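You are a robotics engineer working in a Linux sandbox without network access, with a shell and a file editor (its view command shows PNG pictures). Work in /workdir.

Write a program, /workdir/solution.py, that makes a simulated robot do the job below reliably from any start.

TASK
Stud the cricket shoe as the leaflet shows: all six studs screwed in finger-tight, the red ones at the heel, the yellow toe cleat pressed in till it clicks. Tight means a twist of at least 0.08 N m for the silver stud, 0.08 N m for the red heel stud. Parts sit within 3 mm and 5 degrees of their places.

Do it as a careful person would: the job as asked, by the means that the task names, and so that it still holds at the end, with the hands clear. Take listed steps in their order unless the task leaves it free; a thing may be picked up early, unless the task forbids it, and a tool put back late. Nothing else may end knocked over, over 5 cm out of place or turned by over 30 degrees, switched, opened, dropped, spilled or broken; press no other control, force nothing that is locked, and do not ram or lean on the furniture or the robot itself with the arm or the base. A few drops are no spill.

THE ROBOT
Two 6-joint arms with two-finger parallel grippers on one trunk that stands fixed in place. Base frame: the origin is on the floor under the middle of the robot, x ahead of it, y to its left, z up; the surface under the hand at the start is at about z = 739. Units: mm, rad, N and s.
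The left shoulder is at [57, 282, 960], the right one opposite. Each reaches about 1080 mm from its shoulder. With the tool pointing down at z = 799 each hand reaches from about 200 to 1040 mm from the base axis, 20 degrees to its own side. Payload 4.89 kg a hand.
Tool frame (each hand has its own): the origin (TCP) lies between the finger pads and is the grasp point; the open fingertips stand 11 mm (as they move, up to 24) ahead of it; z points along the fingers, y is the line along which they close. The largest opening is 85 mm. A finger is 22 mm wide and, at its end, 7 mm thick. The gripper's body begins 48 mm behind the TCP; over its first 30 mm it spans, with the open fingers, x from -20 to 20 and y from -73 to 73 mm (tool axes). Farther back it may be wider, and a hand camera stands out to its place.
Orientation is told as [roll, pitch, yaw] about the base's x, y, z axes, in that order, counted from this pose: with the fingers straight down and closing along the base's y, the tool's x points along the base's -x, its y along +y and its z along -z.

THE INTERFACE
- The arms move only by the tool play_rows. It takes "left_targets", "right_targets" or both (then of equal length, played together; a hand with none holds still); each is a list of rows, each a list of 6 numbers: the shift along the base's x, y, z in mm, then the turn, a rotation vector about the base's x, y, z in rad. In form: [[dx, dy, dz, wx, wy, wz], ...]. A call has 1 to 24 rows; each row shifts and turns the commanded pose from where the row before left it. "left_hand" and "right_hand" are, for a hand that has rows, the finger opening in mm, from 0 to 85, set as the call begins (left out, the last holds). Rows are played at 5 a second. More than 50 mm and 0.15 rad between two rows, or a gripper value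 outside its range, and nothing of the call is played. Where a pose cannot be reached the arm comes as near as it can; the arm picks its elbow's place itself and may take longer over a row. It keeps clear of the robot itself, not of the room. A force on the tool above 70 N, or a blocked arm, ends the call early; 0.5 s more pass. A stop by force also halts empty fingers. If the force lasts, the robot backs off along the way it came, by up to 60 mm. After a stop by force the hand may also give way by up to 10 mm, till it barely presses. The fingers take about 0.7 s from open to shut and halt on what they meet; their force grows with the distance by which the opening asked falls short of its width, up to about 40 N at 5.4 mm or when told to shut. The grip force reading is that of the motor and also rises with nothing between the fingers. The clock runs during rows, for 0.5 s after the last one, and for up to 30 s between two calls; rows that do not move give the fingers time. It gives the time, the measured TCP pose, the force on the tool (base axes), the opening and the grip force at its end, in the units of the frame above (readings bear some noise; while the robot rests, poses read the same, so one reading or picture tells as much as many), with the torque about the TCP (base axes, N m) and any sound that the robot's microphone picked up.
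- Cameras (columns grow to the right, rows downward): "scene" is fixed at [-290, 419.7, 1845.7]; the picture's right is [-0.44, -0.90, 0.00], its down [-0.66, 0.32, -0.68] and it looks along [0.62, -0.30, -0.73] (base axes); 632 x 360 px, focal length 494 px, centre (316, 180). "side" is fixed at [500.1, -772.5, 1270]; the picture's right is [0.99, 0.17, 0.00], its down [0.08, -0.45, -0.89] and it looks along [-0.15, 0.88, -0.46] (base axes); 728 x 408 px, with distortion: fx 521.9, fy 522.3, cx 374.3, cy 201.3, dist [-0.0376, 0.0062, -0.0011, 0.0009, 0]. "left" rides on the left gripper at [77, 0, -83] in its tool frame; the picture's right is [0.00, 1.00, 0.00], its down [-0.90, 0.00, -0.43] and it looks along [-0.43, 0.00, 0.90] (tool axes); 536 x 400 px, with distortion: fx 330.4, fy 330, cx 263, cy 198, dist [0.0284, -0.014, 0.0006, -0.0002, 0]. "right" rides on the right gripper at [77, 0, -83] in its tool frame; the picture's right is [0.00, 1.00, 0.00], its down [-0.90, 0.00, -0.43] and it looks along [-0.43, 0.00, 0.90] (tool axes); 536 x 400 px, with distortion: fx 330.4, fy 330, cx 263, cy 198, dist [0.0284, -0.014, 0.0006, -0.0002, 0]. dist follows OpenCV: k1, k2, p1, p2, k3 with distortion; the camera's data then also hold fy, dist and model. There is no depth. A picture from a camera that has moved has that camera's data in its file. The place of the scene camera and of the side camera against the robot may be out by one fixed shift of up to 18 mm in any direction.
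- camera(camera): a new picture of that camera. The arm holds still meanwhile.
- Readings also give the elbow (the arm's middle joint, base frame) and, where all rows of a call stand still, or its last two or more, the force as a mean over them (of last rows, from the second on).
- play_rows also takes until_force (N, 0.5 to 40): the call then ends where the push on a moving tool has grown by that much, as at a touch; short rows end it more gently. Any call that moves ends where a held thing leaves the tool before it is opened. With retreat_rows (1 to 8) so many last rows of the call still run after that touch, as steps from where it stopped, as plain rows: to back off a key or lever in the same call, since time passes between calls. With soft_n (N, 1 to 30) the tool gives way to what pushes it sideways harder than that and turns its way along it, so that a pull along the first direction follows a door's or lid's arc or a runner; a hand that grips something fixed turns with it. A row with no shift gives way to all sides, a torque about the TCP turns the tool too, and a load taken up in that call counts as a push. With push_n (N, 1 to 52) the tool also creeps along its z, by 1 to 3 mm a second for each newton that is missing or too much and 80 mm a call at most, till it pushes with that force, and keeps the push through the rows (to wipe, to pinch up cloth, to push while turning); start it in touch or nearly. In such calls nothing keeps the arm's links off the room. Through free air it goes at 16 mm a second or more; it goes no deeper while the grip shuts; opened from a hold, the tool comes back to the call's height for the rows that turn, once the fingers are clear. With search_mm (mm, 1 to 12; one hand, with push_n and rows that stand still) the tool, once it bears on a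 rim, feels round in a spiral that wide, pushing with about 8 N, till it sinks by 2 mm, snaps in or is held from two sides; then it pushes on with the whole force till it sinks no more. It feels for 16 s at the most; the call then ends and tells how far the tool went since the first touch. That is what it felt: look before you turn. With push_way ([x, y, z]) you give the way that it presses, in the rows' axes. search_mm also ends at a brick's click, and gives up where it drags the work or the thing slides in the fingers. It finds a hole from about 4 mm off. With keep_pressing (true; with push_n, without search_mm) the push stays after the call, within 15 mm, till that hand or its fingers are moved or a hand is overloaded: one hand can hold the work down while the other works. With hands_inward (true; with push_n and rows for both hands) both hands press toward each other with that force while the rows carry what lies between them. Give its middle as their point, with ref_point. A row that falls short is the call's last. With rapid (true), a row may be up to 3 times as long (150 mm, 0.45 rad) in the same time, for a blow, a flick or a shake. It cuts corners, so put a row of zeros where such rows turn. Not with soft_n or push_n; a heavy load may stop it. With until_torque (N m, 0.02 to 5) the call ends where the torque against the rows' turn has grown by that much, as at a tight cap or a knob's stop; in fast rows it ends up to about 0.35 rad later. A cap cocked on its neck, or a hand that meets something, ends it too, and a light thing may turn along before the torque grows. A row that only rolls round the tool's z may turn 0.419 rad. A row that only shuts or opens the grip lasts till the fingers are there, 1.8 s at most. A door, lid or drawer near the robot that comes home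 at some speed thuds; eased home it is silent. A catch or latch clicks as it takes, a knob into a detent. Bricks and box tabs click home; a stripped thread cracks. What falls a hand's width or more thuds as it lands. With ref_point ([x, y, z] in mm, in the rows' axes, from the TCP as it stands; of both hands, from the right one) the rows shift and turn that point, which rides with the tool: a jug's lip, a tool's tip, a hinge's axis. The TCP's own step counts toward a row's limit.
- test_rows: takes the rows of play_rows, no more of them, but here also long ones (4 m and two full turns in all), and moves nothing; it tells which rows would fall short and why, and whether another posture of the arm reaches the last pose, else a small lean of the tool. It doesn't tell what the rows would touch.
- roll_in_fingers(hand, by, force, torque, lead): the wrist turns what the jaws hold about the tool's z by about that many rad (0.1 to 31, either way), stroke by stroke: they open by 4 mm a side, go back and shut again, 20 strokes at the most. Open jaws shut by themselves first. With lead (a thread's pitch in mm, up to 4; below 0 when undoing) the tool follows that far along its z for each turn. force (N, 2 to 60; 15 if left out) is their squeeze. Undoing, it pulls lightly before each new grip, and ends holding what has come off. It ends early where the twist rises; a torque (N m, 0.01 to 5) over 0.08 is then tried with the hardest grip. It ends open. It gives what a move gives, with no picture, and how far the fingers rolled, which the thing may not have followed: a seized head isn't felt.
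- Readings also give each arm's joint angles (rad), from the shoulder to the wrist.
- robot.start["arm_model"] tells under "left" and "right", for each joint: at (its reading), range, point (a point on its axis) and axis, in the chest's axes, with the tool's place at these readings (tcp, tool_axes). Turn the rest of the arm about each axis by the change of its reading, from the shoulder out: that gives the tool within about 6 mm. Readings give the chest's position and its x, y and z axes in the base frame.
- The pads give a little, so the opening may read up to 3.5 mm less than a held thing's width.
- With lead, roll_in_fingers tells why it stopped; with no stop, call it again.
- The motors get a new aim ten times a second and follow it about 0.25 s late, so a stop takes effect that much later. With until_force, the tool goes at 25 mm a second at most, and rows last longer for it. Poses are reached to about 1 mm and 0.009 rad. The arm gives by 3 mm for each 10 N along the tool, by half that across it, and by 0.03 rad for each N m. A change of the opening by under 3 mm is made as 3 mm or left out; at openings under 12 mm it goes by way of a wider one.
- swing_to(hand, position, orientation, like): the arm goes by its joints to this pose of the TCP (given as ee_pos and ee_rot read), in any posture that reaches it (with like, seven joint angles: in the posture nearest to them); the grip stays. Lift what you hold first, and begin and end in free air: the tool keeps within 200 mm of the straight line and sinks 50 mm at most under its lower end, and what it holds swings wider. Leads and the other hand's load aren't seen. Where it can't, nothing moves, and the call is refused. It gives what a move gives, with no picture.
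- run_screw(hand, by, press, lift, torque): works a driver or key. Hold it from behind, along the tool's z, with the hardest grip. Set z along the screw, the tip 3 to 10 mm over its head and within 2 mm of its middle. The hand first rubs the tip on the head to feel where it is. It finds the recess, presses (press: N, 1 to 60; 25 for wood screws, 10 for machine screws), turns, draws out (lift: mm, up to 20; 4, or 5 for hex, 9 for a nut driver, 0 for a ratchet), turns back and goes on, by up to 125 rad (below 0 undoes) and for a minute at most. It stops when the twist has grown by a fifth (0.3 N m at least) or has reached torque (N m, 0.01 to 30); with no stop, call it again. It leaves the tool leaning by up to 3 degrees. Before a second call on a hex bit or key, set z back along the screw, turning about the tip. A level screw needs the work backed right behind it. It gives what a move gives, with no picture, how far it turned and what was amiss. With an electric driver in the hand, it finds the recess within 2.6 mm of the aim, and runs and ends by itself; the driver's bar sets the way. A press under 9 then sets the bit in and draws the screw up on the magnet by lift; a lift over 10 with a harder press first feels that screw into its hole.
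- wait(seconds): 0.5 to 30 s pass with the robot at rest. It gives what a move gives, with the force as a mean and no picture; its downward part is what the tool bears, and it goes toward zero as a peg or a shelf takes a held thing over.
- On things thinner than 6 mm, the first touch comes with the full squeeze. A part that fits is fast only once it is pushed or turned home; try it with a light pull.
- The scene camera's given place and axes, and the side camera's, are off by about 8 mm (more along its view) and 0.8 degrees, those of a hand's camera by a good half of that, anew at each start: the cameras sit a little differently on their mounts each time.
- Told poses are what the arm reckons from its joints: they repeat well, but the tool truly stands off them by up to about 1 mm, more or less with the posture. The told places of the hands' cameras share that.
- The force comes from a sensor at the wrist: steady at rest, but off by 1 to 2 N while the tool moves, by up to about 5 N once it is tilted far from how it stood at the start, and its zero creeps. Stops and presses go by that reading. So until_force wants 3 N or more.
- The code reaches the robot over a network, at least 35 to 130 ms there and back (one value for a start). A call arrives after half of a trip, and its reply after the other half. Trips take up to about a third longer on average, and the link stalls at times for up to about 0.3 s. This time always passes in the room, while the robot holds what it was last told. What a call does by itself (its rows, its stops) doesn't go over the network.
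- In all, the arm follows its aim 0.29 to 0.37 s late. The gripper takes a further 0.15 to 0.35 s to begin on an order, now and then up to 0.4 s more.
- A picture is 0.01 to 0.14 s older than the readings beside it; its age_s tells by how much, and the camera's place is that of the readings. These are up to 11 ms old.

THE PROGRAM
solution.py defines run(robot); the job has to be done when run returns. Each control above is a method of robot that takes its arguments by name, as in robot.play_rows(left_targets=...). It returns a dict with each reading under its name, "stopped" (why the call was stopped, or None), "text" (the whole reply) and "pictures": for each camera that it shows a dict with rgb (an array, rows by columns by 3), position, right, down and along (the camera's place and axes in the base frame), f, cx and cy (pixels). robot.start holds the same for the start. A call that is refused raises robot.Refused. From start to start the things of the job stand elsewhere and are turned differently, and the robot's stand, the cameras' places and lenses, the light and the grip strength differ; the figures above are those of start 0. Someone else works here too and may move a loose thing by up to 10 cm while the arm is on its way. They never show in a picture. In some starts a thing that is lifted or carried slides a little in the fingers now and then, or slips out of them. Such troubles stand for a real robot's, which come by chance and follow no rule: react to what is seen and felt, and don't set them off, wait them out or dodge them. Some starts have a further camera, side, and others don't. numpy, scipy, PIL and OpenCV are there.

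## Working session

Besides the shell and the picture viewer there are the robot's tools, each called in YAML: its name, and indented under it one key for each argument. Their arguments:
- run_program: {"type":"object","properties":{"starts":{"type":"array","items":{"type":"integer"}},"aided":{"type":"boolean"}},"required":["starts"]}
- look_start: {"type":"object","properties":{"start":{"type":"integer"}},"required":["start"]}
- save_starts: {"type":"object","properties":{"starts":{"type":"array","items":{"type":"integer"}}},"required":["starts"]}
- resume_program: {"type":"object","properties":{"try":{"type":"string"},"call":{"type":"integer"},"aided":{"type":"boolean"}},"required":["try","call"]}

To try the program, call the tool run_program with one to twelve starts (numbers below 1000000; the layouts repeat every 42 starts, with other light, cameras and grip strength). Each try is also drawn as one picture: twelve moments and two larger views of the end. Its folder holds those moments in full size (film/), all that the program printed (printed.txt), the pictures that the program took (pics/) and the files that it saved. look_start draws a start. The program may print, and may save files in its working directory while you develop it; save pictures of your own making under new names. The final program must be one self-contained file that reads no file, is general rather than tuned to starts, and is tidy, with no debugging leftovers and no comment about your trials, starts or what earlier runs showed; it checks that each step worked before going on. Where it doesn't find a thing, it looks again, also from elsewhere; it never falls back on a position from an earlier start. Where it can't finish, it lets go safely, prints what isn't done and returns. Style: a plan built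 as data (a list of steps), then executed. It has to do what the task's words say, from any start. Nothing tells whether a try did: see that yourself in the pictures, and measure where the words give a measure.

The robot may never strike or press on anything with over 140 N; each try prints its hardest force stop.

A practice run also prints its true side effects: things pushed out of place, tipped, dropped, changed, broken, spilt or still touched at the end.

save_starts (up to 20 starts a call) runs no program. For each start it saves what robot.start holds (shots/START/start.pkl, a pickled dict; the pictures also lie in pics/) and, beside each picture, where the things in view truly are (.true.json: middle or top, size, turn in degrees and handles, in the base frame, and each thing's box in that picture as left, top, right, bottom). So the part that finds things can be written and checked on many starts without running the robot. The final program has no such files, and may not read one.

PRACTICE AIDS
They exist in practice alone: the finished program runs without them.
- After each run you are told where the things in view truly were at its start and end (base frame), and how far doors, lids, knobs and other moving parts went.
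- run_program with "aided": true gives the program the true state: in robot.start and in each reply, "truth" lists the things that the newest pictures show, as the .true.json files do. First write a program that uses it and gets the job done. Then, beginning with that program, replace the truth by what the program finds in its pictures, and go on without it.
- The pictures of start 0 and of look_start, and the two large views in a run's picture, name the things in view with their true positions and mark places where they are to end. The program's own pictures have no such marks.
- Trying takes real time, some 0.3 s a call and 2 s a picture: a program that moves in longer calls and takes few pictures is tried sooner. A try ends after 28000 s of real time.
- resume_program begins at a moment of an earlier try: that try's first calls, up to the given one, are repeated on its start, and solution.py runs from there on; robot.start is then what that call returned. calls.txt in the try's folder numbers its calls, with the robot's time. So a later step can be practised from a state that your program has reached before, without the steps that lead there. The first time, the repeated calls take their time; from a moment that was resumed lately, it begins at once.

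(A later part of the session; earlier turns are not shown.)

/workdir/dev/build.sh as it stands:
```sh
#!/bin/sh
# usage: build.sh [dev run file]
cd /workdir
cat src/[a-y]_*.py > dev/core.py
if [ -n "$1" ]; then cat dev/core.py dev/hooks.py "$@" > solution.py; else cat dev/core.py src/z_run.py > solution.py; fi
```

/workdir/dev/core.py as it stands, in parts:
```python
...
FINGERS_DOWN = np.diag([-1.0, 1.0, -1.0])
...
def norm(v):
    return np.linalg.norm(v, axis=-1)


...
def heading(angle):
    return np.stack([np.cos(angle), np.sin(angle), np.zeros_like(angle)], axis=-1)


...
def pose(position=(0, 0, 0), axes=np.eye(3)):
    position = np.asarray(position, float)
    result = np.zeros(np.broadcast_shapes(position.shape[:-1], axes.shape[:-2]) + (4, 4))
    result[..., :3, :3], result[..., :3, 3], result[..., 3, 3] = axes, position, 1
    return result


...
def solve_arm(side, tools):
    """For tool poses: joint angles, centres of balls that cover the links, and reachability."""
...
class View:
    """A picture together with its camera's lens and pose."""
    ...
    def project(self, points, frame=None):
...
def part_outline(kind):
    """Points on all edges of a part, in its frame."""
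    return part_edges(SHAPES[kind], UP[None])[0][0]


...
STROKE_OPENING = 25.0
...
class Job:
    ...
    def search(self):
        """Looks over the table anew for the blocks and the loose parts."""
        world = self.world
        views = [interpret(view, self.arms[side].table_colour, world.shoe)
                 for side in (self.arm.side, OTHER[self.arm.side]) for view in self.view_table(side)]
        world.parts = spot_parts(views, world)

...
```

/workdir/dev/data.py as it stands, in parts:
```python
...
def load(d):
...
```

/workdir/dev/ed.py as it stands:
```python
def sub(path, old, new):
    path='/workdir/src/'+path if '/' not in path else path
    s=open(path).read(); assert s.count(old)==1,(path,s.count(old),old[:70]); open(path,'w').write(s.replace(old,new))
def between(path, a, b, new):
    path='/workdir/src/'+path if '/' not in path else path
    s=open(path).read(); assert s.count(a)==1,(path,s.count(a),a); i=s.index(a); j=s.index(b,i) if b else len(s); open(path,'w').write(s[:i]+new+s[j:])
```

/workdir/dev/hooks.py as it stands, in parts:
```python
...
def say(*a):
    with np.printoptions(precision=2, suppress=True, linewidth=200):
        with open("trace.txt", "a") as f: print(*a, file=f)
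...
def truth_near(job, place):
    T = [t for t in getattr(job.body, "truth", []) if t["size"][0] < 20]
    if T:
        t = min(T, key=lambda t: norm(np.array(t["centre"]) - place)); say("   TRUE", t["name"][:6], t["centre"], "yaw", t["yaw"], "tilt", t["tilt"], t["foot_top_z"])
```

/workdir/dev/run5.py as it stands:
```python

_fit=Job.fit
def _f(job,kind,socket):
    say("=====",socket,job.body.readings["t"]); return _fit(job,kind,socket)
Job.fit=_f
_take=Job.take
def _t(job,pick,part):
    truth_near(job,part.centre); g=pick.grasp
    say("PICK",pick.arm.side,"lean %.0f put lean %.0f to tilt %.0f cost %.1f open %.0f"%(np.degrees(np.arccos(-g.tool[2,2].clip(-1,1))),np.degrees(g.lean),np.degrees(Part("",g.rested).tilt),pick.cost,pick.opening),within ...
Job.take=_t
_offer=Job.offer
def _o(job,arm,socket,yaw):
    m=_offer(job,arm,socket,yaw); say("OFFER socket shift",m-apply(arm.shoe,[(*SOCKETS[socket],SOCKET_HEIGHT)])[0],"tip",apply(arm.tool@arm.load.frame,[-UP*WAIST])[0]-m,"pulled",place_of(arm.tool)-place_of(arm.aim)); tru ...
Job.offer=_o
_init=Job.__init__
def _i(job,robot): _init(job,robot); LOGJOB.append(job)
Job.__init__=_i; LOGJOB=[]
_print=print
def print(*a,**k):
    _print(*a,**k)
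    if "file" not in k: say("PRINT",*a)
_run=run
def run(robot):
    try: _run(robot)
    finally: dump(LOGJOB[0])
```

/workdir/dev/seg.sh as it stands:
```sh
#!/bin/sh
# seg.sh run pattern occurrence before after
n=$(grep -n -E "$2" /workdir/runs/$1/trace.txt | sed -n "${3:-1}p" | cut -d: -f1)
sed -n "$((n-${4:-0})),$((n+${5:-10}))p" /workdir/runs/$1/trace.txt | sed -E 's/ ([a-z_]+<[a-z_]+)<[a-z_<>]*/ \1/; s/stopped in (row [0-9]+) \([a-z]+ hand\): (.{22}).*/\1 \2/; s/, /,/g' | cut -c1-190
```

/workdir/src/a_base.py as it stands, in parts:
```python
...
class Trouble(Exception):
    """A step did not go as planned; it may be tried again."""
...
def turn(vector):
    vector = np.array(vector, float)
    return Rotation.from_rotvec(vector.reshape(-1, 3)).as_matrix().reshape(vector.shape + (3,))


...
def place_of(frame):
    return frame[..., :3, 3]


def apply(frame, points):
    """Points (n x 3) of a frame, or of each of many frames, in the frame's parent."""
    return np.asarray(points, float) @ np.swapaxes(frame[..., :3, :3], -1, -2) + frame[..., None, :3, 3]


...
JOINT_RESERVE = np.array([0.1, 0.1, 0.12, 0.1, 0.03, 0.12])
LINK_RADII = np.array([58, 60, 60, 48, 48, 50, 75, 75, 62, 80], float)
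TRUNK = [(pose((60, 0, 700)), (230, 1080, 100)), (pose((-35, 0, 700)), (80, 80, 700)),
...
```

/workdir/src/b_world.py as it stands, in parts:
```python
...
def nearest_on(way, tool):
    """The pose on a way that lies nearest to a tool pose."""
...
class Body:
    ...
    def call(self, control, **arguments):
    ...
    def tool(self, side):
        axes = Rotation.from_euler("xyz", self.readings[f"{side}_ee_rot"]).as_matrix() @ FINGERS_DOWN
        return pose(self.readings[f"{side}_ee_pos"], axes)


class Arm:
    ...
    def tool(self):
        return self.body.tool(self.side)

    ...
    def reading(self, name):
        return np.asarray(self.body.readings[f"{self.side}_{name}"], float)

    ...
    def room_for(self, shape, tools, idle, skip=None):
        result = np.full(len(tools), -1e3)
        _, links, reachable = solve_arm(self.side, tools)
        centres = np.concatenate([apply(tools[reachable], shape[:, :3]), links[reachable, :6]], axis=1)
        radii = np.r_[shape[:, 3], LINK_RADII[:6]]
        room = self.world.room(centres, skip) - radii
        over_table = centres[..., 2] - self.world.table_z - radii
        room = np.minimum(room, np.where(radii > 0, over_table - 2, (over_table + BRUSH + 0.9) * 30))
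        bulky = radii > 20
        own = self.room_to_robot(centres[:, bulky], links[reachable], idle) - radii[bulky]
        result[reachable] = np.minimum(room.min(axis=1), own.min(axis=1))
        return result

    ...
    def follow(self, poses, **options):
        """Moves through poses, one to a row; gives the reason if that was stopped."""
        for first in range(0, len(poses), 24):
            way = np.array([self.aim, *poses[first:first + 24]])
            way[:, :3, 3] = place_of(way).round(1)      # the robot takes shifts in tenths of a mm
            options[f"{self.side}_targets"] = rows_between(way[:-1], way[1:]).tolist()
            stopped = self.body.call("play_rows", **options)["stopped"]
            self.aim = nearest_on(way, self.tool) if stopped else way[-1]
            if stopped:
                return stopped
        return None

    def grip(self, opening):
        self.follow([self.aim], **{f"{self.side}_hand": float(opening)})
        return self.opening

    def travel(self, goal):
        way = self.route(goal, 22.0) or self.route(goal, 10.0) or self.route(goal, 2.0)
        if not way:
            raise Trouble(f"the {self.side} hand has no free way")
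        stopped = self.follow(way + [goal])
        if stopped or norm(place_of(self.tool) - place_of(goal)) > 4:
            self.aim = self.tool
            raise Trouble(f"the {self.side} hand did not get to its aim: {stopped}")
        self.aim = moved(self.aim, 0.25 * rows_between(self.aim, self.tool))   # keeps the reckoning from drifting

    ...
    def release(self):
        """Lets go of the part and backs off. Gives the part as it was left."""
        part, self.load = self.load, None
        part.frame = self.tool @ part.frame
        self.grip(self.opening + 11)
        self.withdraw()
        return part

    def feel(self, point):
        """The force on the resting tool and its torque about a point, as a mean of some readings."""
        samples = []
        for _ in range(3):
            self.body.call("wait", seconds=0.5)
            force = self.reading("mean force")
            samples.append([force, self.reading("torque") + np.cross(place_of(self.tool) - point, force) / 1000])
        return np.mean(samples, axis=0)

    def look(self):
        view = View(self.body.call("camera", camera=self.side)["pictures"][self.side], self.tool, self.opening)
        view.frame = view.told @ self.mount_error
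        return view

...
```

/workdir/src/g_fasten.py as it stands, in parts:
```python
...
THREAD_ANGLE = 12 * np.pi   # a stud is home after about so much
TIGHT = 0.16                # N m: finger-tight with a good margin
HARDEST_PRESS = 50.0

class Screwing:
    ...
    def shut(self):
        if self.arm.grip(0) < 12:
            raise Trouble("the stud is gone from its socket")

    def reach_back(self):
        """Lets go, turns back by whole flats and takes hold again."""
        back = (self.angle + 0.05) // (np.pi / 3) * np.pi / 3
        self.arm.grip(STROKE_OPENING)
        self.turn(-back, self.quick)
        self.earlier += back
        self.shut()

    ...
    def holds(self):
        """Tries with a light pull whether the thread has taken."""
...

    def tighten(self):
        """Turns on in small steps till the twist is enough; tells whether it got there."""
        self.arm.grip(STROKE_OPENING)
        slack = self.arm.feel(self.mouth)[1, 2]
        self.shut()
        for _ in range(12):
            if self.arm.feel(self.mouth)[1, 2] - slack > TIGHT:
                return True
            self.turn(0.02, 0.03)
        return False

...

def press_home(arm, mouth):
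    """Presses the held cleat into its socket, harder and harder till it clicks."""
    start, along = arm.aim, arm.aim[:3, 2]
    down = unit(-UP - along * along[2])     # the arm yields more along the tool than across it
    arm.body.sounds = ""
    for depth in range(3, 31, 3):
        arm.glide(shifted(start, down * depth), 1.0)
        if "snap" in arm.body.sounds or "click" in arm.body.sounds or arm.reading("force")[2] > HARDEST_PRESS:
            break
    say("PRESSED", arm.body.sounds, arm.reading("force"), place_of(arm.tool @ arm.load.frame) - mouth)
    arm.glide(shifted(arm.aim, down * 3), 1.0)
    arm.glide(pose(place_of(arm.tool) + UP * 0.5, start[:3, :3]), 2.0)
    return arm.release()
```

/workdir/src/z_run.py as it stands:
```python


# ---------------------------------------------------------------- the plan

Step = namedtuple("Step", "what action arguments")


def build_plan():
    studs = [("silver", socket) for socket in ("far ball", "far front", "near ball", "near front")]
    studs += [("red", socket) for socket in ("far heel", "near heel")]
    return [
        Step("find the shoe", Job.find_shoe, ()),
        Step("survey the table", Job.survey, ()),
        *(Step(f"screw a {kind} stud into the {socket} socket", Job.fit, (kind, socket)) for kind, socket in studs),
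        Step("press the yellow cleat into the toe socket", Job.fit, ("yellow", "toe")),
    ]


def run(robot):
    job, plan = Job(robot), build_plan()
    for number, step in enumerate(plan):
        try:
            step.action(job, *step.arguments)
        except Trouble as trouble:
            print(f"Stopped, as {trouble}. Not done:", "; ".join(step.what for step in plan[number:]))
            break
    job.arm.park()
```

```bash
cd /workdir && grep -c leant runs/021_*/trace.txt; grep -n "leant" runs/021_start8/trace.txt | cut -c1-330; sh dev/seg.sh 021_start8 leant 1 6 0; sed -n 603,606p runs/021_start8/calls.txt | cut -c1-200; python - <<'E'
import pickle,sys,numpy as np
sys.path.insert(0,'dev')
from core import *
np.set_printoptions(precision=2,suppress=True,linewidth=160)
T=pose([731.3,-118.0,775.1],Rotation.from_euler('xyz',[-0.017,1.045,2.079]).as_matrix()@FINGERS_DOWN)
j,b,r=solve_arm('left',T); print(j,r); print(b); print(T)
L=pickle.load(open('runs/021_start8/log.pkl','rb'))
print(L['cal']['left'][1])
for v in L['views'][57:61]:
    print(v['n'],v['readings']['left_joint angles'],v['readings']['left_ee_pos'], v['readings']['right_ee_pos'])
E
```

```text
runs/021_start0/trace.txt:0
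runs/021_start25/trace.txt:0
runs/021_start8/trace.txt:1
runs/021_start9/trace.txt:0
674:605 1040.6 l glide<come_down<put_down 18 [731.3, -118.0, 775.1] [-0.017, 1.045, 2.079] F [0.3, 0.6, 0.8] Tz -0.11 w 16.9 30.2 the left forearm leant on something, up to 74 N hardest press of base, trunk or arm so far: 74 N stops so far: 1 stopped in row 18 (left hand): the arm was blocked (forearm on something outside); the 
601 1028.1 l withdraw<take 6 [716.0,-162.9,796.8] [0.0,-0.69,0.103] F [0.3,-0.1,0.4] Tz 0.0 w 16.9 30.5
   TRUE red he [728.0,-162.0,779.0] yaw -176.0 tilt 99 [768.0,790.0]
602 1033.2 l travel<put_down 22 [714.4,-92.5,784.0] [0.0,1.036,2.093] F [0.6,0.6,1.6] Tz -0.13 w 16.9 30.6
603 camera left view 58
   > track red shift(tool) [ 0.39 -0.29  0.29] match 0.57 at [ 1.34 -0.   21.46]
604 1035.6 l glide<come_down 4 [728.6,-117.9,765.4] [0.0,1.036,2.093] F [0.7,1.7,1.4] Tz -0.19 w 16.9 30.8
605 1040.6 l glide<come_down 18 [731.3,-118.0,775.1] [-0.017,1.045,2.079] F [0.3,0.6,0.8] Tz -0.11 w 16.9 30.2 the left forearm leant on something,up to 74 N hardest press of base,trunk or a
603 1033.3 s camera
604 1035.6 s play_rows
605 1040.6 s play_rows
606 1041.9 s play_rows
[0.36 1.12 1.45 3.5  0.99 2.75] True
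[[ 625.87   62.83  896.54]
 [ 569.89   83.99  816.43]
 [ 614.79  202.79  816.43]
 [ 565.53  223.28  898.65]
 [ 516.28  243.77  980.88]
 [ 467.02  264.27 1063.1 ]
 [ 417.76  284.76 1145.32]
 [ 370.37  159.41 1145.32]
 [ 191.5   227.04 1052.66]
 [  12.62  294.66  960.  ]]
[[   0.24   -0.87    0.44  731.3 ]
 [  -0.44   -0.5    -0.75 -118.  ]
 [   0.86   -0.01   -0.5   775.1 ]
 [   0.      0.      0.      1.  ]]
[[  0.08   1.     0.   823.17]
 [ -1.     0.08   0.   -52.74]
 [  0.     0.     1.   736.85]
 [  0.     0.     0.     1.  ]]
597 [0.698, 1.054, 0.0, 1.159, 2.731, 2.039, 0.679] [715.9, -163.2, 797.0] [390.1, -499.8, 1200.3]
603 [0.332, 1.059, 0.0, 1.557, 3.522, 0.969, 2.724] [714.4, -92.5, 784.0] [390.2, -499.8, 1200.2]
610 [0.433, 0.883, 0.0, 1.62, 3.227, 1.339, 2.573] [700.3, -84.5, 804.7] [390.2, -499.8, 1200.2]
612 [0.682, 0.965, 0.0, 1.108, 2.327, 2.037, 2.621] [699.2, -131.0, 829.5] [390.1, -499.8, 1200.3]
```

```bash
cd /workdir && sh dev/seg.sh 021_start9 OFFER 3 0 110 | grep -v "tighten<run 0" | cut -c1-140 | head -60
```

```text
OFFER socket shift [-0.01 -0.27 -0.02] tip [ 0.6   0.37 -0.19] pulled [ 0.6  0.3 -0. ]
   TRUE silver [501.0,-137.0,927.0] yaw -102.0 tilt 0 [917.0,937.0]
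317 584.2 r turn<run 18 [501.0,-136.9,951.1] [-0.002,0.0,0.829] F [-1.1,0.3,0.6] Tz 0.06 w 14.8 35.1
318 585.4 r holds<run 2 [501.0,-136.9,951.1] [-0.002,0.0,0.829] F [-1.2,0.7,0.5] Tz 0.04 w 14.8 35.0
319 587.5 r holds<run 6 [501.0,-136.9,951.1] [-0.002,-0.002,0.829] F [-1.2,1.1,-8.7] Tz 0.05 w 14.8 34.8
320 588.9 r glide<holds 3 [501.0,-136.9,951.1] [-0.002,0.0,0.829] F [-1.8,0.6,0.1] Tz 0.04 w 14.8 34.8
321 591.4 r turn<run 8 [501.3,-136.6,950.7] [-0.002,0.0,-2.311] F [-1.0,0.1,1.2] Tz 0.01 w 14.8 34.6
322 592.6 r grip<reach_back 1 [501.3,-136.6,950.7] [-0.002,0.0,-2.311] F [-1.3,0.4,1.1] Tz 0.0 w 24.4 0.0
323 596.2 r turn<reach_back 14 [501.3,-136.5,950.8] [0.002,-0.002,2.92] F [-0.6,0.3,0.7] Tz 0.02 w 24.8 0.1
324 597.6 r grip<shut 1 [501.2,-136.8,950.9] [0.003,-0.002,2.92] F [-1.2,-0.5,0.7] Tz 0.03 w 14.8 34.6
325 601.3 r turn<run 14 [501.2,-136.7,950.2] [-0.002,-0.002,-2.311] F [-1.1,0.3,0.9] Tz 0.03 w 14.8 35.0
326 602.7 r grip<reach_back 1 [501.2,-136.7,950.2] [-0.002,-0.002,-2.313] F [-0.9,0.2,0.6] Tz 0.02 w 24.4 0.2
327 606.3 r turn<reach_back 14 [501.7,-136.8,950.4] [0.002,-0.004,2.923] F [-0.7,0.3,1.0] Tz 0.01 w 24.8 0.0
328 607.8 r grip<shut 1 [501.7,-136.9,950.5] [0.002,-0.004,2.923] F [-0.7,0.1,1.1] Tz 0.02 w 14.8 34.7
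329 611.5 r turn<run 14 [501.3,-136.5,949.8] [0.0,-0.002,-2.313] F [0.1,0.1,1.2] Tz 0.03 w 14.8 34.5
330 612.9 r grip<reach_back 1 [501.3,-136.5,949.8] [0.0,-0.002,-2.315] F [-0.4,0.3,0.9] Tz 0.0 w 24.4 0.0
331 616.5 r turn<reach_back 14 [501.4,-136.8,949.5] [0.004,-0.003,2.922] F [-0.6,0.5,0.8] Tz 0.02 w 24.8 0.1
332 618.0 r grip<shut 1 [501.4,-137.0,949.6] [0.004,-0.003,2.924] F [-0.8,0.0,0.6] Tz 0.02 w 14.8 34.6
333 621.6 r turn<run 14 [501.3,-136.4,948.8] [0.002,-0.002,-2.314] F [-0.3,0.2,0.5] Tz 0.03 w 14.8 35.1
334 623.0 r grip<reach_back 1 [501.3,-136.4,948.8] [0.002,-0.002,-2.316] F [-1.0,0.6,0.7] Tz 0.01 w 24.4 0.1
335 626.7 r turn<reach_back 14 [501.8,-136.7,948.9] [0.003,-0.002,2.92] F [-0.9,0.3,1.2] Tz 0.02 w 24.8 0.1
336 628.3 r grip<shut 1 [501.7,-136.9,948.9] [0.003,-0.002,2.922] F [-1.2,-0.3,1.4] Tz 0.03 w 14.8 34.7
337 632.0 r turn<run 14 [501.4,-136.3,948.3] [0.004,0.002,-2.309] F [0.4,-0.3,0.3] Tz 0.02 w 14.8 35.2
338 633.4 r grip<reach_back 1 [501.4,-136.3,948.3] [0.004,0.002,-2.311] F [-0.9,0.6,0.5] Tz 0.0 w 24.4 0.1
339 637.0 r turn<reach_back 14 [501.7,-136.8,948.3] [0.003,-0.002,2.92] F [-0.6,0.3,1.0] Tz 0.04 w 24.8 0.0
340 638.5 r grip<shut 1 [501.7,-136.8,948.4] [0.002,-0.002,2.92] F [-0.8,0.4,1.1] Tz 0.06 w 14.8 34.9
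341 642.1 r turn<run 14 [501.5,-136.3,947.5] [0.003,0.002,-2.313] F [0.3,0.2,0.8] Tz 0.03 w 14.8 35.0
342 643.7 r grip<reach_back 1 [501.5,-136.3,947.5] [0.003,0.002,-2.313] F [-0.9,0.6,1.1] Tz 0.01 w 24.4 0.0
343 647.4 r turn<reach_back 14 [501.9,-136.5,947.7] [0.002,-0.002,2.918] F [-0.8,0.4,0.7] Tz 0.02 w 24.8 0.0
344 648.8 r grip<shut 1 [501.6,-136.9,947.8] [0.004,0.0,2.92] F [-1.5,-1.3,0.5] Tz 0.03 w 14.8 34.8
345 651.7 r turn<run 10 [500.4,-136.2,947.2] [0.003,0.0,-0.862] F [-0.8,1.5,1.3] Tz 0.02 w 14.8 35.1
346 657.3 r turn<run 24 [501.2,-136.2,947.2] [0.003,0.0,-2.02] F [-0.3,0.1,1.5] Tz 0.02 w 14.8 35.3
347 659.3 r turn<run 6 [501.4,-136.3,947.2] [0.004,0.002,-2.309] F [-0.8,0.1,1.0] Tz 0.02 w 14.8 34.7
348 660.7 r grip<reach_back 1 [501.4,-136.3,947.2] [0.004,0.002,-2.311] F [-0.7,0.5,0.8] Tz 0.01 w 24.4 0.1
349 664.3 r turn<reach_back 14 [501.5,-136.4,946.8] [0.004,-0.002,2.923] F [-0.4,0.7,0.8] Tz 0.01 w 24.8 0.1
350 665.8 r grip<shut 1 [501.5,-136.8,946.9] [0.004,-0.002,2.923] F [-0.9,-1.1,0.9] Tz 0.03 w 14.8 34.7
351 670.1 r turn<run 24 [501.3,-137.2,946.8] [0.004,-0.003,2.111] F [-1.1,0.7,1.1] Tz -0.09 w 14.8 34.6 row 17 the torque grew by the
352 671.6 r grip<tighten 1 [501.3,-137.2,946.8] [0.004,-0.002,2.111] F [-0.3,0.9,0.8] Tz 0.01 w 24.4 0.0
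356 676.7 r grip<shut 1 [501.3,-137.2,946.8] [0.002,-0.002,2.113] F [-0.2,0.6,0.8] Tz 0.03 w 14.8 34.9
360 681.1 r turn<tighten 1 [501.3,-137.2,946.8] [0.002,-0.002,2.098] F [-0.5,0.8,1.0] Tz 0.08 w 14.8 35.0
364 685.6 r turn<tighten 1 [501.2,-137.2,946.8] [0.002,-0.002,2.079] F [-0.5,0.1,1.1] Tz 0.11 w 14.8 34.8
368 690.3 r turn<tighten 1 [501.2,-137.2,946.8] [0.002,-0.002,2.059] F [-0.7,0.2,0.3] Tz 0.14 w 14.8 34.7
372 694.8 r turn<tighten 1 [501.2,-137.2,946.8] [0.002,-0.001,2.04] F [-0.5,0.1,0.5] Tz 0.13 w 14.8 34.6
376 699.2 r turn<tighten 1 [501.2,-137.2,946.8] [0.002,-0.002,2.016] F [-0.1,0.3,1.0] Tz 0.13 w 14.8 34.3
380 703.7 r turn<tighten 1 [501.2,-137.2,946.8] [0.002,-0.002,2.0] F [-0.2,0.3,1.0] Tz 0.15 w 14.8 35.2
384 708.3 r turn<tighten 1 [501.2,-137.2,946.8] [0.002,-0.002,1.976] F [-0.5,0.2,0.6] Tz 0.14 w 14.8 34.6
388 712.8 r turn<tighten 1 [501.2,-137.2,946.8] [0.001,-0.001,1.962] F [-0.5,0.4,0.7] Tz 0.15 w 14.8 35.1
392 717.2 r turn<tighten 1 [501.2,-137.2,946.8] [0.002,-0.002,1.939] F [-0.6,0.5,0.5] Tz 0.17 w 14.8 35.0
396 721.6 r turn<tighten 1 [501.1,-137.2,946.8] [0.002,-0.002,1.918] F [-0.5,0.3,0.6] Tz 0.18 w 14.8 34.8
400 726.2 r turn<tighten 1 [501.1,-137.2,946.8] [0.002,-0.002,1.901] F [-0.4,0.1,0.4] Tz 0.19 w 14.8 34.8
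TIGHT after 37.68 height [-0.07 -0.1   6.71]
404 731.0 r grip<release 1 [501.1,-137.2,946.7] [0.002,-0.002,1.89] F [-0.5,0.3,0.7] Tz 0.04 w 25.5 0.0
405 733.1 r withdraw<release 6 [501.1,-137.1,990.0] [0.0,-0.002,1.89] F [-0.6,0.9,0.4] Tz 0.02 w 25.5 0.1
406 camera right view 37
   > track silver shift(tool) [-0.09  0.2  -0.05] match 0.45 at [ 0.07  0.17 65.32]
===== near front 733.1
407 737.0 r travel<close_views 11 [356.9,-103.5,818.4] [0.077,0.298,1.077] F [0.8,0.5,0.6] Tz 0.05 w 25.5 0.1
408 camera right view 38
409 740.0 r travel<close_views 10 [350.8,-122.3,828.0] [-0.207,-0.044,-0.032] F [0.2,0.4,0.7] Tz 0.03 w 25.5 0.0
410 camera right view 39
```

```bash
cd /workdir && cat dev/data.py; cat runs/0{1,2}*/trace.txt | grep -oE "stopped in row [0-9]+ \([a-z]+ hand\): .*" | sed -E 's/row [0-9]+ \([a-z]+ hand\)//; s/[0-9.]+/N/g' | sort | uniq -c; cat runs/0{1,2}*/trace.txt | grep -oE "heard: .{0,30}" | sort | uniq -c
```

```text
import sys,pickle,time,json,glob; sys.path.insert(0,'/workdir/dev')
from core import *
np.set_printoptions(precision=2,suppress=True,linewidth=200)
NV=15
def load(d):
    L=pickle.load(open(d+'/log.pkl','rb'))
    V=[]
    for v in L['views']:
        w=View(v['picture'],None,v['readings'].get(v['side']+'_gripper_width'))
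        w.frame=w.told@L['cal'][v['side']][0]; w.side=v['side']; w.truth=v['truth']; w.n=v['n']; w.readings=v['readings']
        r=v['readings']; s=v['side']
        w.tool=pose(r[s+'_ee_pos'],Rotation.from_euler('xyz',r[s+'_ee_rot']).as_matrix()@FINGERS_DOWN)
        V.append(w)
    return L,V
def save(im,name='a'):
    cv2.imwrite(f'/tmp/v/{name}.png',np.clip(im,0,255)[...,::-1].astype(np.uint8))
def tile(ims,c):
    ims=[np.asarray(i,np.float32) for i in ims]
    h=max(i.shape[0] for i in ims); w=max(i.shape[1] for i in ims)
    out=np.zeros((h*((len(ims)+c-1)//c),w*c,3),np.float32)
    for k,i in enumerate(ims): out[k//c*h:k//c*h+i.shape[0],k%c*w:k%c*w+i.shape[1]]=i if i.ndim==3 else i[...,None]
    return out
def label(im,t,at=(3,12),col=(255,255,0)):
    u=np.ascontiguousarray(np.clip(im,0,255).astype(np.uint8)); cv2.putText(u,str(t),at,0,0.42,col,1); return u
def surveyed(d,clutter=True):
    L,V=load(d); w=World(); w.shoe=L['cal']['right'][1]
    for side in('left','right'):
        vs=[v for v in V[:NV] if v.side==side]; t=table_chroma(vs,w.shoe)
        for v in V:
            if v.side==side: interpret(v,t,w.shoe); v.table=t
    w.blocks=find_blocks(V[:NV],w.shoe)
    if clutter: w.clutter,w.table_edge=map_clutter(V[:NV],w)
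    return L,V,w
def overlay(v,kind,f,text='',size=160,half=20):
    c=place_of(f); q=v.project(c); r=int(2*half*330/norm(place_of(v.frame)-c)); k=size/r
    im=cv2.resize(cv2.getRectSubPix(v.rgb,(r,r),tuple(map(float,q))),(size,size),interpolation=cv2.INTER_CUBIC)
    im=label(im*min(2.2,230/im.max()),text)
    px,w=outline_in(v,SHAPES[kind],f[None])
    for p in px[0][norm(w[0])>0]:
        x,y=np.rint((p-q)*k+size/2-.5).astype(int)
        if 0<=x<size and 0<=y<size: im[y,x]=(0,255,255)
    return im
      2 stopped in : the arm was blocked (forearm on something outside); the commanded pose is now the measured one
      5 stopped in : the force on the tool changed by as much as was asked; the 
      8 stopped in : the force on the tool changed by as much as was asked; the c
     60 stopped in : the force on the tool changed by as much as was asked; the commanded pose now lies on the row's line, as far along as the tool g
     67 stopped in : the force on the tool changed by as much as was asked; the commanded pose now lies on the row's line, as far along as the tool go
     26 stopped in : the force on the tool changed by as much as was asked; the commanded pose now lies on the row's line, as far along as the tool got
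      1 stopped in : the held thing left the tool; the commanded pose is now the measured one
     45 stopped in : the torque grew by the amount asked; the commanded pose is now the measured one
      4 heard: snap
      1 heard: snap hardest press of base, tr
```

```bash
cd /workdir && python - <<'E'
import pickle,sys,numpy as np
sys.path.insert(0,'dev')
from core import *
L=pickle.load(open('runs/021_start8/log.pkl','rb'))
ims=[]
for v in L['views'][4:7]:
    V=View(v['picture']); im=np.uint8(V.rgb).copy()
    c=V.project(np.array([612,203,737.])+heading(np.linspace(0,6.3,30))*40)
    cv2.polylines(im,[np.int32(c)],True,(255,0,255),1); ims.append(im)
cv2.imwrite('/tmp/v/a.png',np.hstack(ims[1:])[...,::-1])
for v in L['views'][5:7]:
    for t in v['truth']:
        if norm(np.array(t['centre'][:2])-(612,203))<160: print(t['name'],t['centre'],t['size'])
E
```

```text
silver stud [720.0, 142.0, 747.0] [18.0, 18.0, 20.0]
short stud block [666.0, 74.0, 746.0] [130.0, 44.0, 18.0]
orange nozzle [692.0, 268.0, 781.0] [33.0, 68.0, 88.0]
silver stud [720.0, 142.0, 747.0] [18.0, 18.0, 20.0]
orange nozzle [692.0, 268.0, 781.0] [33.0, 68.0, 88.0]
short stud block [666.0, 74.0, 746.0] [130.0, 44.0, 18.0]
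```

View /tmp/v/a.png

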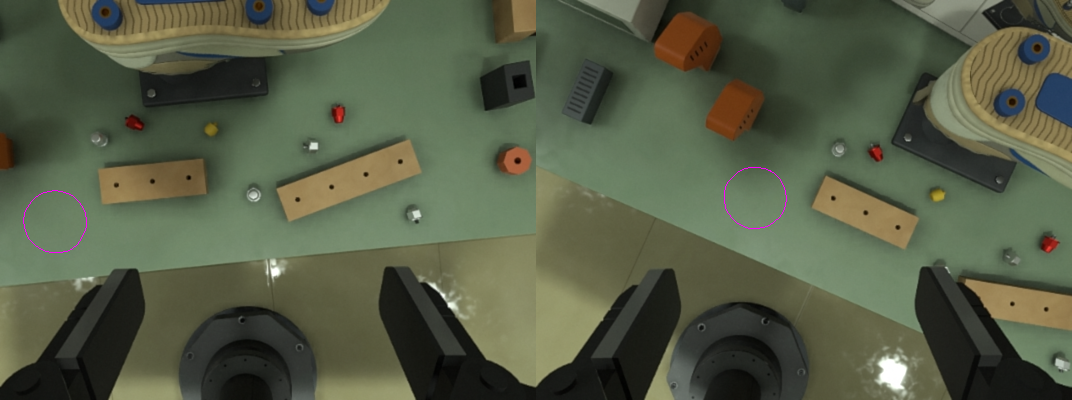

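```bash
cd /workdir && grep -H "forearm on something" runs/0*/trace.txt | cut -c1-200; python - <<'E'
import sys,re,glob,pickle
sys.path.insert(0,'dev')
from data import *
rows=[]
for f in glob.glob('runs/0[12]*/trace.txt'):
    try: z=pickle.load(open(f.replace('trace.txt','log.pkl'),'rb'))['cal']['left'][1][2,3]
    except Exception: continue
    for l in open(f):
        m=re.match(r'(\d+) \S+ ([lr]) \S+ (\d+) (\[.*?\]) (\[.*?\])',l)
        if m:
            T=pose(eval(m[4]),Rotation.from_euler('xyz',eval(m[5])).as_matrix()@FINGERS_DOWN)
            j,b,r=solve_arm({'l':'left','r':'right'}[m[2]],T)
            rows.append((round(b[2,2]-z),round(b[0,2]-z),f[5:16],m[1],round(j[1]+j[2],2)))
print(sorted(rows)[:12])
E
```

```text
runs/017_start9/trace.txt:131 306.7 r glide<come_down<put_down 18 [341.4, 129.3, 786.5] [0.012, 1.042, -1.562] F [-2.6, 1.9, 2.8] Tz -0.39 w 16.6 34.6 the right forearm leant on something, up to 81 N 
runs/021_start8/trace.txt:605 1040.6 l glide<come_down<put_down 18 [731.3, -118.0, 775.1] [-0.017, 1.045, 2.079] F [0.3, 0.6, 0.8] Tz -0.11 w 16.9 30.2 the left forearm leant on something, up to 74 N 
[(68, 131, '011_start8/', '101', np.float64(2.62)), (68, 131, '011_start8/', '102', np.float64(2.62)), (69, 145, '017_start8/', '272', np.float64(2.07)), (69, 145, '021_start8/', '70', np.float64(2.08)), (69, 145, '021_start8/', '71', np.float64(2.08)), (70, 133, '011_start8/', '98', np.float64(2.62)), (70, 145, '017_start8/', '271', np.float64(2.07)), (72, 135, '011_start8/', '96', np.float64(2.62)), (72, 135, '011_start8/', '97', np.float64(2.62)), (72, 135, '011_start8/', '99', np.float64(2.62)), (72, 152, '021_start8/', '604', np.float64(2.58)), (73, 135, '011_start8/', '100', np.float64(2.62))]
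```

```bash
cd /workdir && python - <<'E'
import sys; sys.path.insert(0,'dev')
from ed import *
sub('a_base.py','LINK_RADII = np.array([58, 60, 60, 48,','LINK_RADII = np.array([60, 62, 70, 48,')
sub('b_world.py','over_table - 2, (over_table','over_table - 0.12 * radii, (over_table')
sub('b_world.py','''        """Moves through poses, one to a row; gives the reason if that was stopped."""''','''        """Moves through poses, one to a row; tells whether a force or torque that was asked for stopped it."""''')
sub('b_world.py','''            self.aim = nearest_on(way, self.tool) if stopped else way[-1]
            if stopped:
                return stopped
        return None
''','''            if stopped:
                self.aim = nearest_on(way, self.tool) if "row's line" in stopped else self.tool
                if "asked" not in stopped:
                    raise Trouble(f"the {self.side} hand was stopped: {stopped}")
                return True
            self.aim = way[-1]
        return False
''')
sub('b_world.py','''        stopped = self.follow(way + [goal])
        if stopped or norm(place_of(self.tool) - place_of(goal)) > 4:
            self.aim = self.tool
            raise Trouble(f"the {self.side} hand did not get to its aim: {stopped}")
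''','''        self.follow(way + [goal])
        if norm(place_of(self.tool) - place_of(goal)) > 4:
            self.aim = self.tool
            raise Trouble(f"the {self.side} hand did not get to its aim")
''')
between('g_fasten.py','    def tighten(self):','def press_home','''    def is_tight(self):
        """Gives the stud a last nudge and lets go; tells whether that took away enough of a twist."""
        arm = self.arm
        self.turn(0.03, 0.05)
        held = arm.feel(self.mouth)
        arm.grip(STROKE_OPENING)
        twist = held - arm.feel(self.mouth)
        say("TWIST", round(twist, 2), "after", round(self.turned, 2))
        return twist > (TIGHT if self.turned > THREAD_ANGLE + 0.15 else SEATING_TWIST)

    def run(self):
        self.turn(min(self.span, 2 * np.pi / 3), 0.12, until_torque=0.2)
        if not self.holds():
            raise Trouble("the stud's thread did not take")
        while self.turned < 1.5 * THREAD_ANGLE:
            if self.angle > self.span - 0.04:
                self.reach_back()
            free = THREAD_ANGLE - 1.0 - self.turned
            by, step = (free, self.quick) if free > 0.1 else (np.inf, 0.04)
            if self.turn(min(self.span - self.angle, by), step, until_torque=0.15):
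                if self.is_tight():
                    return self.arm.release()
                self.shut()
        raise Trouble("the stud does not get tight")


''')
sub('g_fasten.py','''TIGHT = 0.16                # N m: finger-tight with a good margin
''','''TIGHT = 0.13                # N m: finger-tight, with a margin
SEATING_TWIST = 0.21        # more than the thread's drag in the last of its turn
''')
between('b_world.py','    def feel(self, point):','    def look(self):','''    def feel(self, point):
        """The torque on the resting tool about the upright through a point, as a mean of some readings."""
        samples = []
        for _ in range(3):
            self.body.call("wait", seconds=0.5)
            lever = (place_of(self.tool) - point) / 1000
            samples.append(self.reading("torque")[2] + np.cross(lever, self.reading("mean force"))[2])
        return np.mean(samples)

''')
sub('b_world.py','''        self.grip(self.opening + 11)
''','''        self.grip(np.ptp(apply(part.frame, part_outline(part.kind)) @ self.tool[:3, 1]) + 9)
''')
E
python - <<'E'
import pickle
d=pickle.load(open('/workdir/runs/021_start8/log.pkl','rb'))
print([k for k in d['views'][20]['readings']])
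E
grep -n "stopped" dev/run*.py dev/lib0.py | head
```

```text
['stopped', 't', 'left_ee_pos', 'left_ee_rot', 'left_force', 'left_torque', 'left_gripper_width', 'left_gripper_force', 'left_joint angles', 'left_elbow', 'right_ee_pos', 'right_ee_rot', 'right_force', 'right_torque', 'right_gripper_width', 'right_gripper_force', 'right_joint angles', 'right_elbow', "right joints allow a turn about the tool's z of", 'chest position', 'chest axes']
dev/lib0.py:25:            if o['stopped']: print('stopped',o['stopped']); break
dev/lib0.py:59:    print(tag,o['t'],o[h+'_ee_pos'],o[h+'_ee_rot'],'F',o[h+'_force'],'T',o[h+'_torque'],'w',o[h+'_gripper_width'],o[h+'_gripper_force'],o['stopped'],extra)
```

```bash
cd /workdir && cat runs/0*/printed.txt | grep -E "asked|left the tool|blocked|above" | sed -E 's/\[[^]]*\]//g; s/[0-9.-]+/N/g' | cut -c1-200 | sort | uniq -c | sort -rn | head -8
```

```text
      2 roll N   F  T  w N N the twist at the wrist rose to the torque asked for 
      1 touch N   F  T  w N N stopped in row N (right hand): the force on the tool changed by as much as was asked; the commanded pose now lies on the row's line, as far along as the tool got 
```

```bash
cd /workdir && cat >> dev/run5.py <<'E'
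_check=Job.check_load
def _c(job,arm):
    try: return _check(job,arm)
    finally: truth_near(job,place_of(arm.tool))
Job.check_load=_c
E
cat > dev/sum.py <<'E'
import sys,re,glob,pickle,numpy as np
for d in sorted(glob.glob(f'/workdir/runs/{sys.argv[1]}_start*'),key=lambda d:int(d.split('start')[-1])):
    L=open(d+'/trace.txt').read().split('\n')
    tw=[l.split()[1]+'@'+l.split()[3][1:] for l in L if l.startswith('TWIST')]
    held=[]
    for l in L:
        m=re.search(r'track (\w+) shift\(tool\) \[(.*?)\] match (\S+) at \[(.*?)\]',l)
        if m:
            s=np.array(m[2].split(),float); at=np.array(m[4].split(),float)
            if np.linalg.norm(s)>1.8 or float(m[3])<0.27: held.append('%s%s %.1f/%s'%('H' if at[2]<35 else '',m[1][0],np.linalg.norm(s),m[3]))
    flags=[(k,sum(k in l for l in L)) for k in('leant','crack','thud','left the tool','blocked','snap')]
    print(d.split('_')[-1],'picks',sum(l.startswith('PICK') for l in L),' '.join(tw),'|',' '.join(held),'|',[f for f in flags if f[1]])
E
sh dev/build.sh src/z_run.py dev/run5.py
```

```text
(no output)
```

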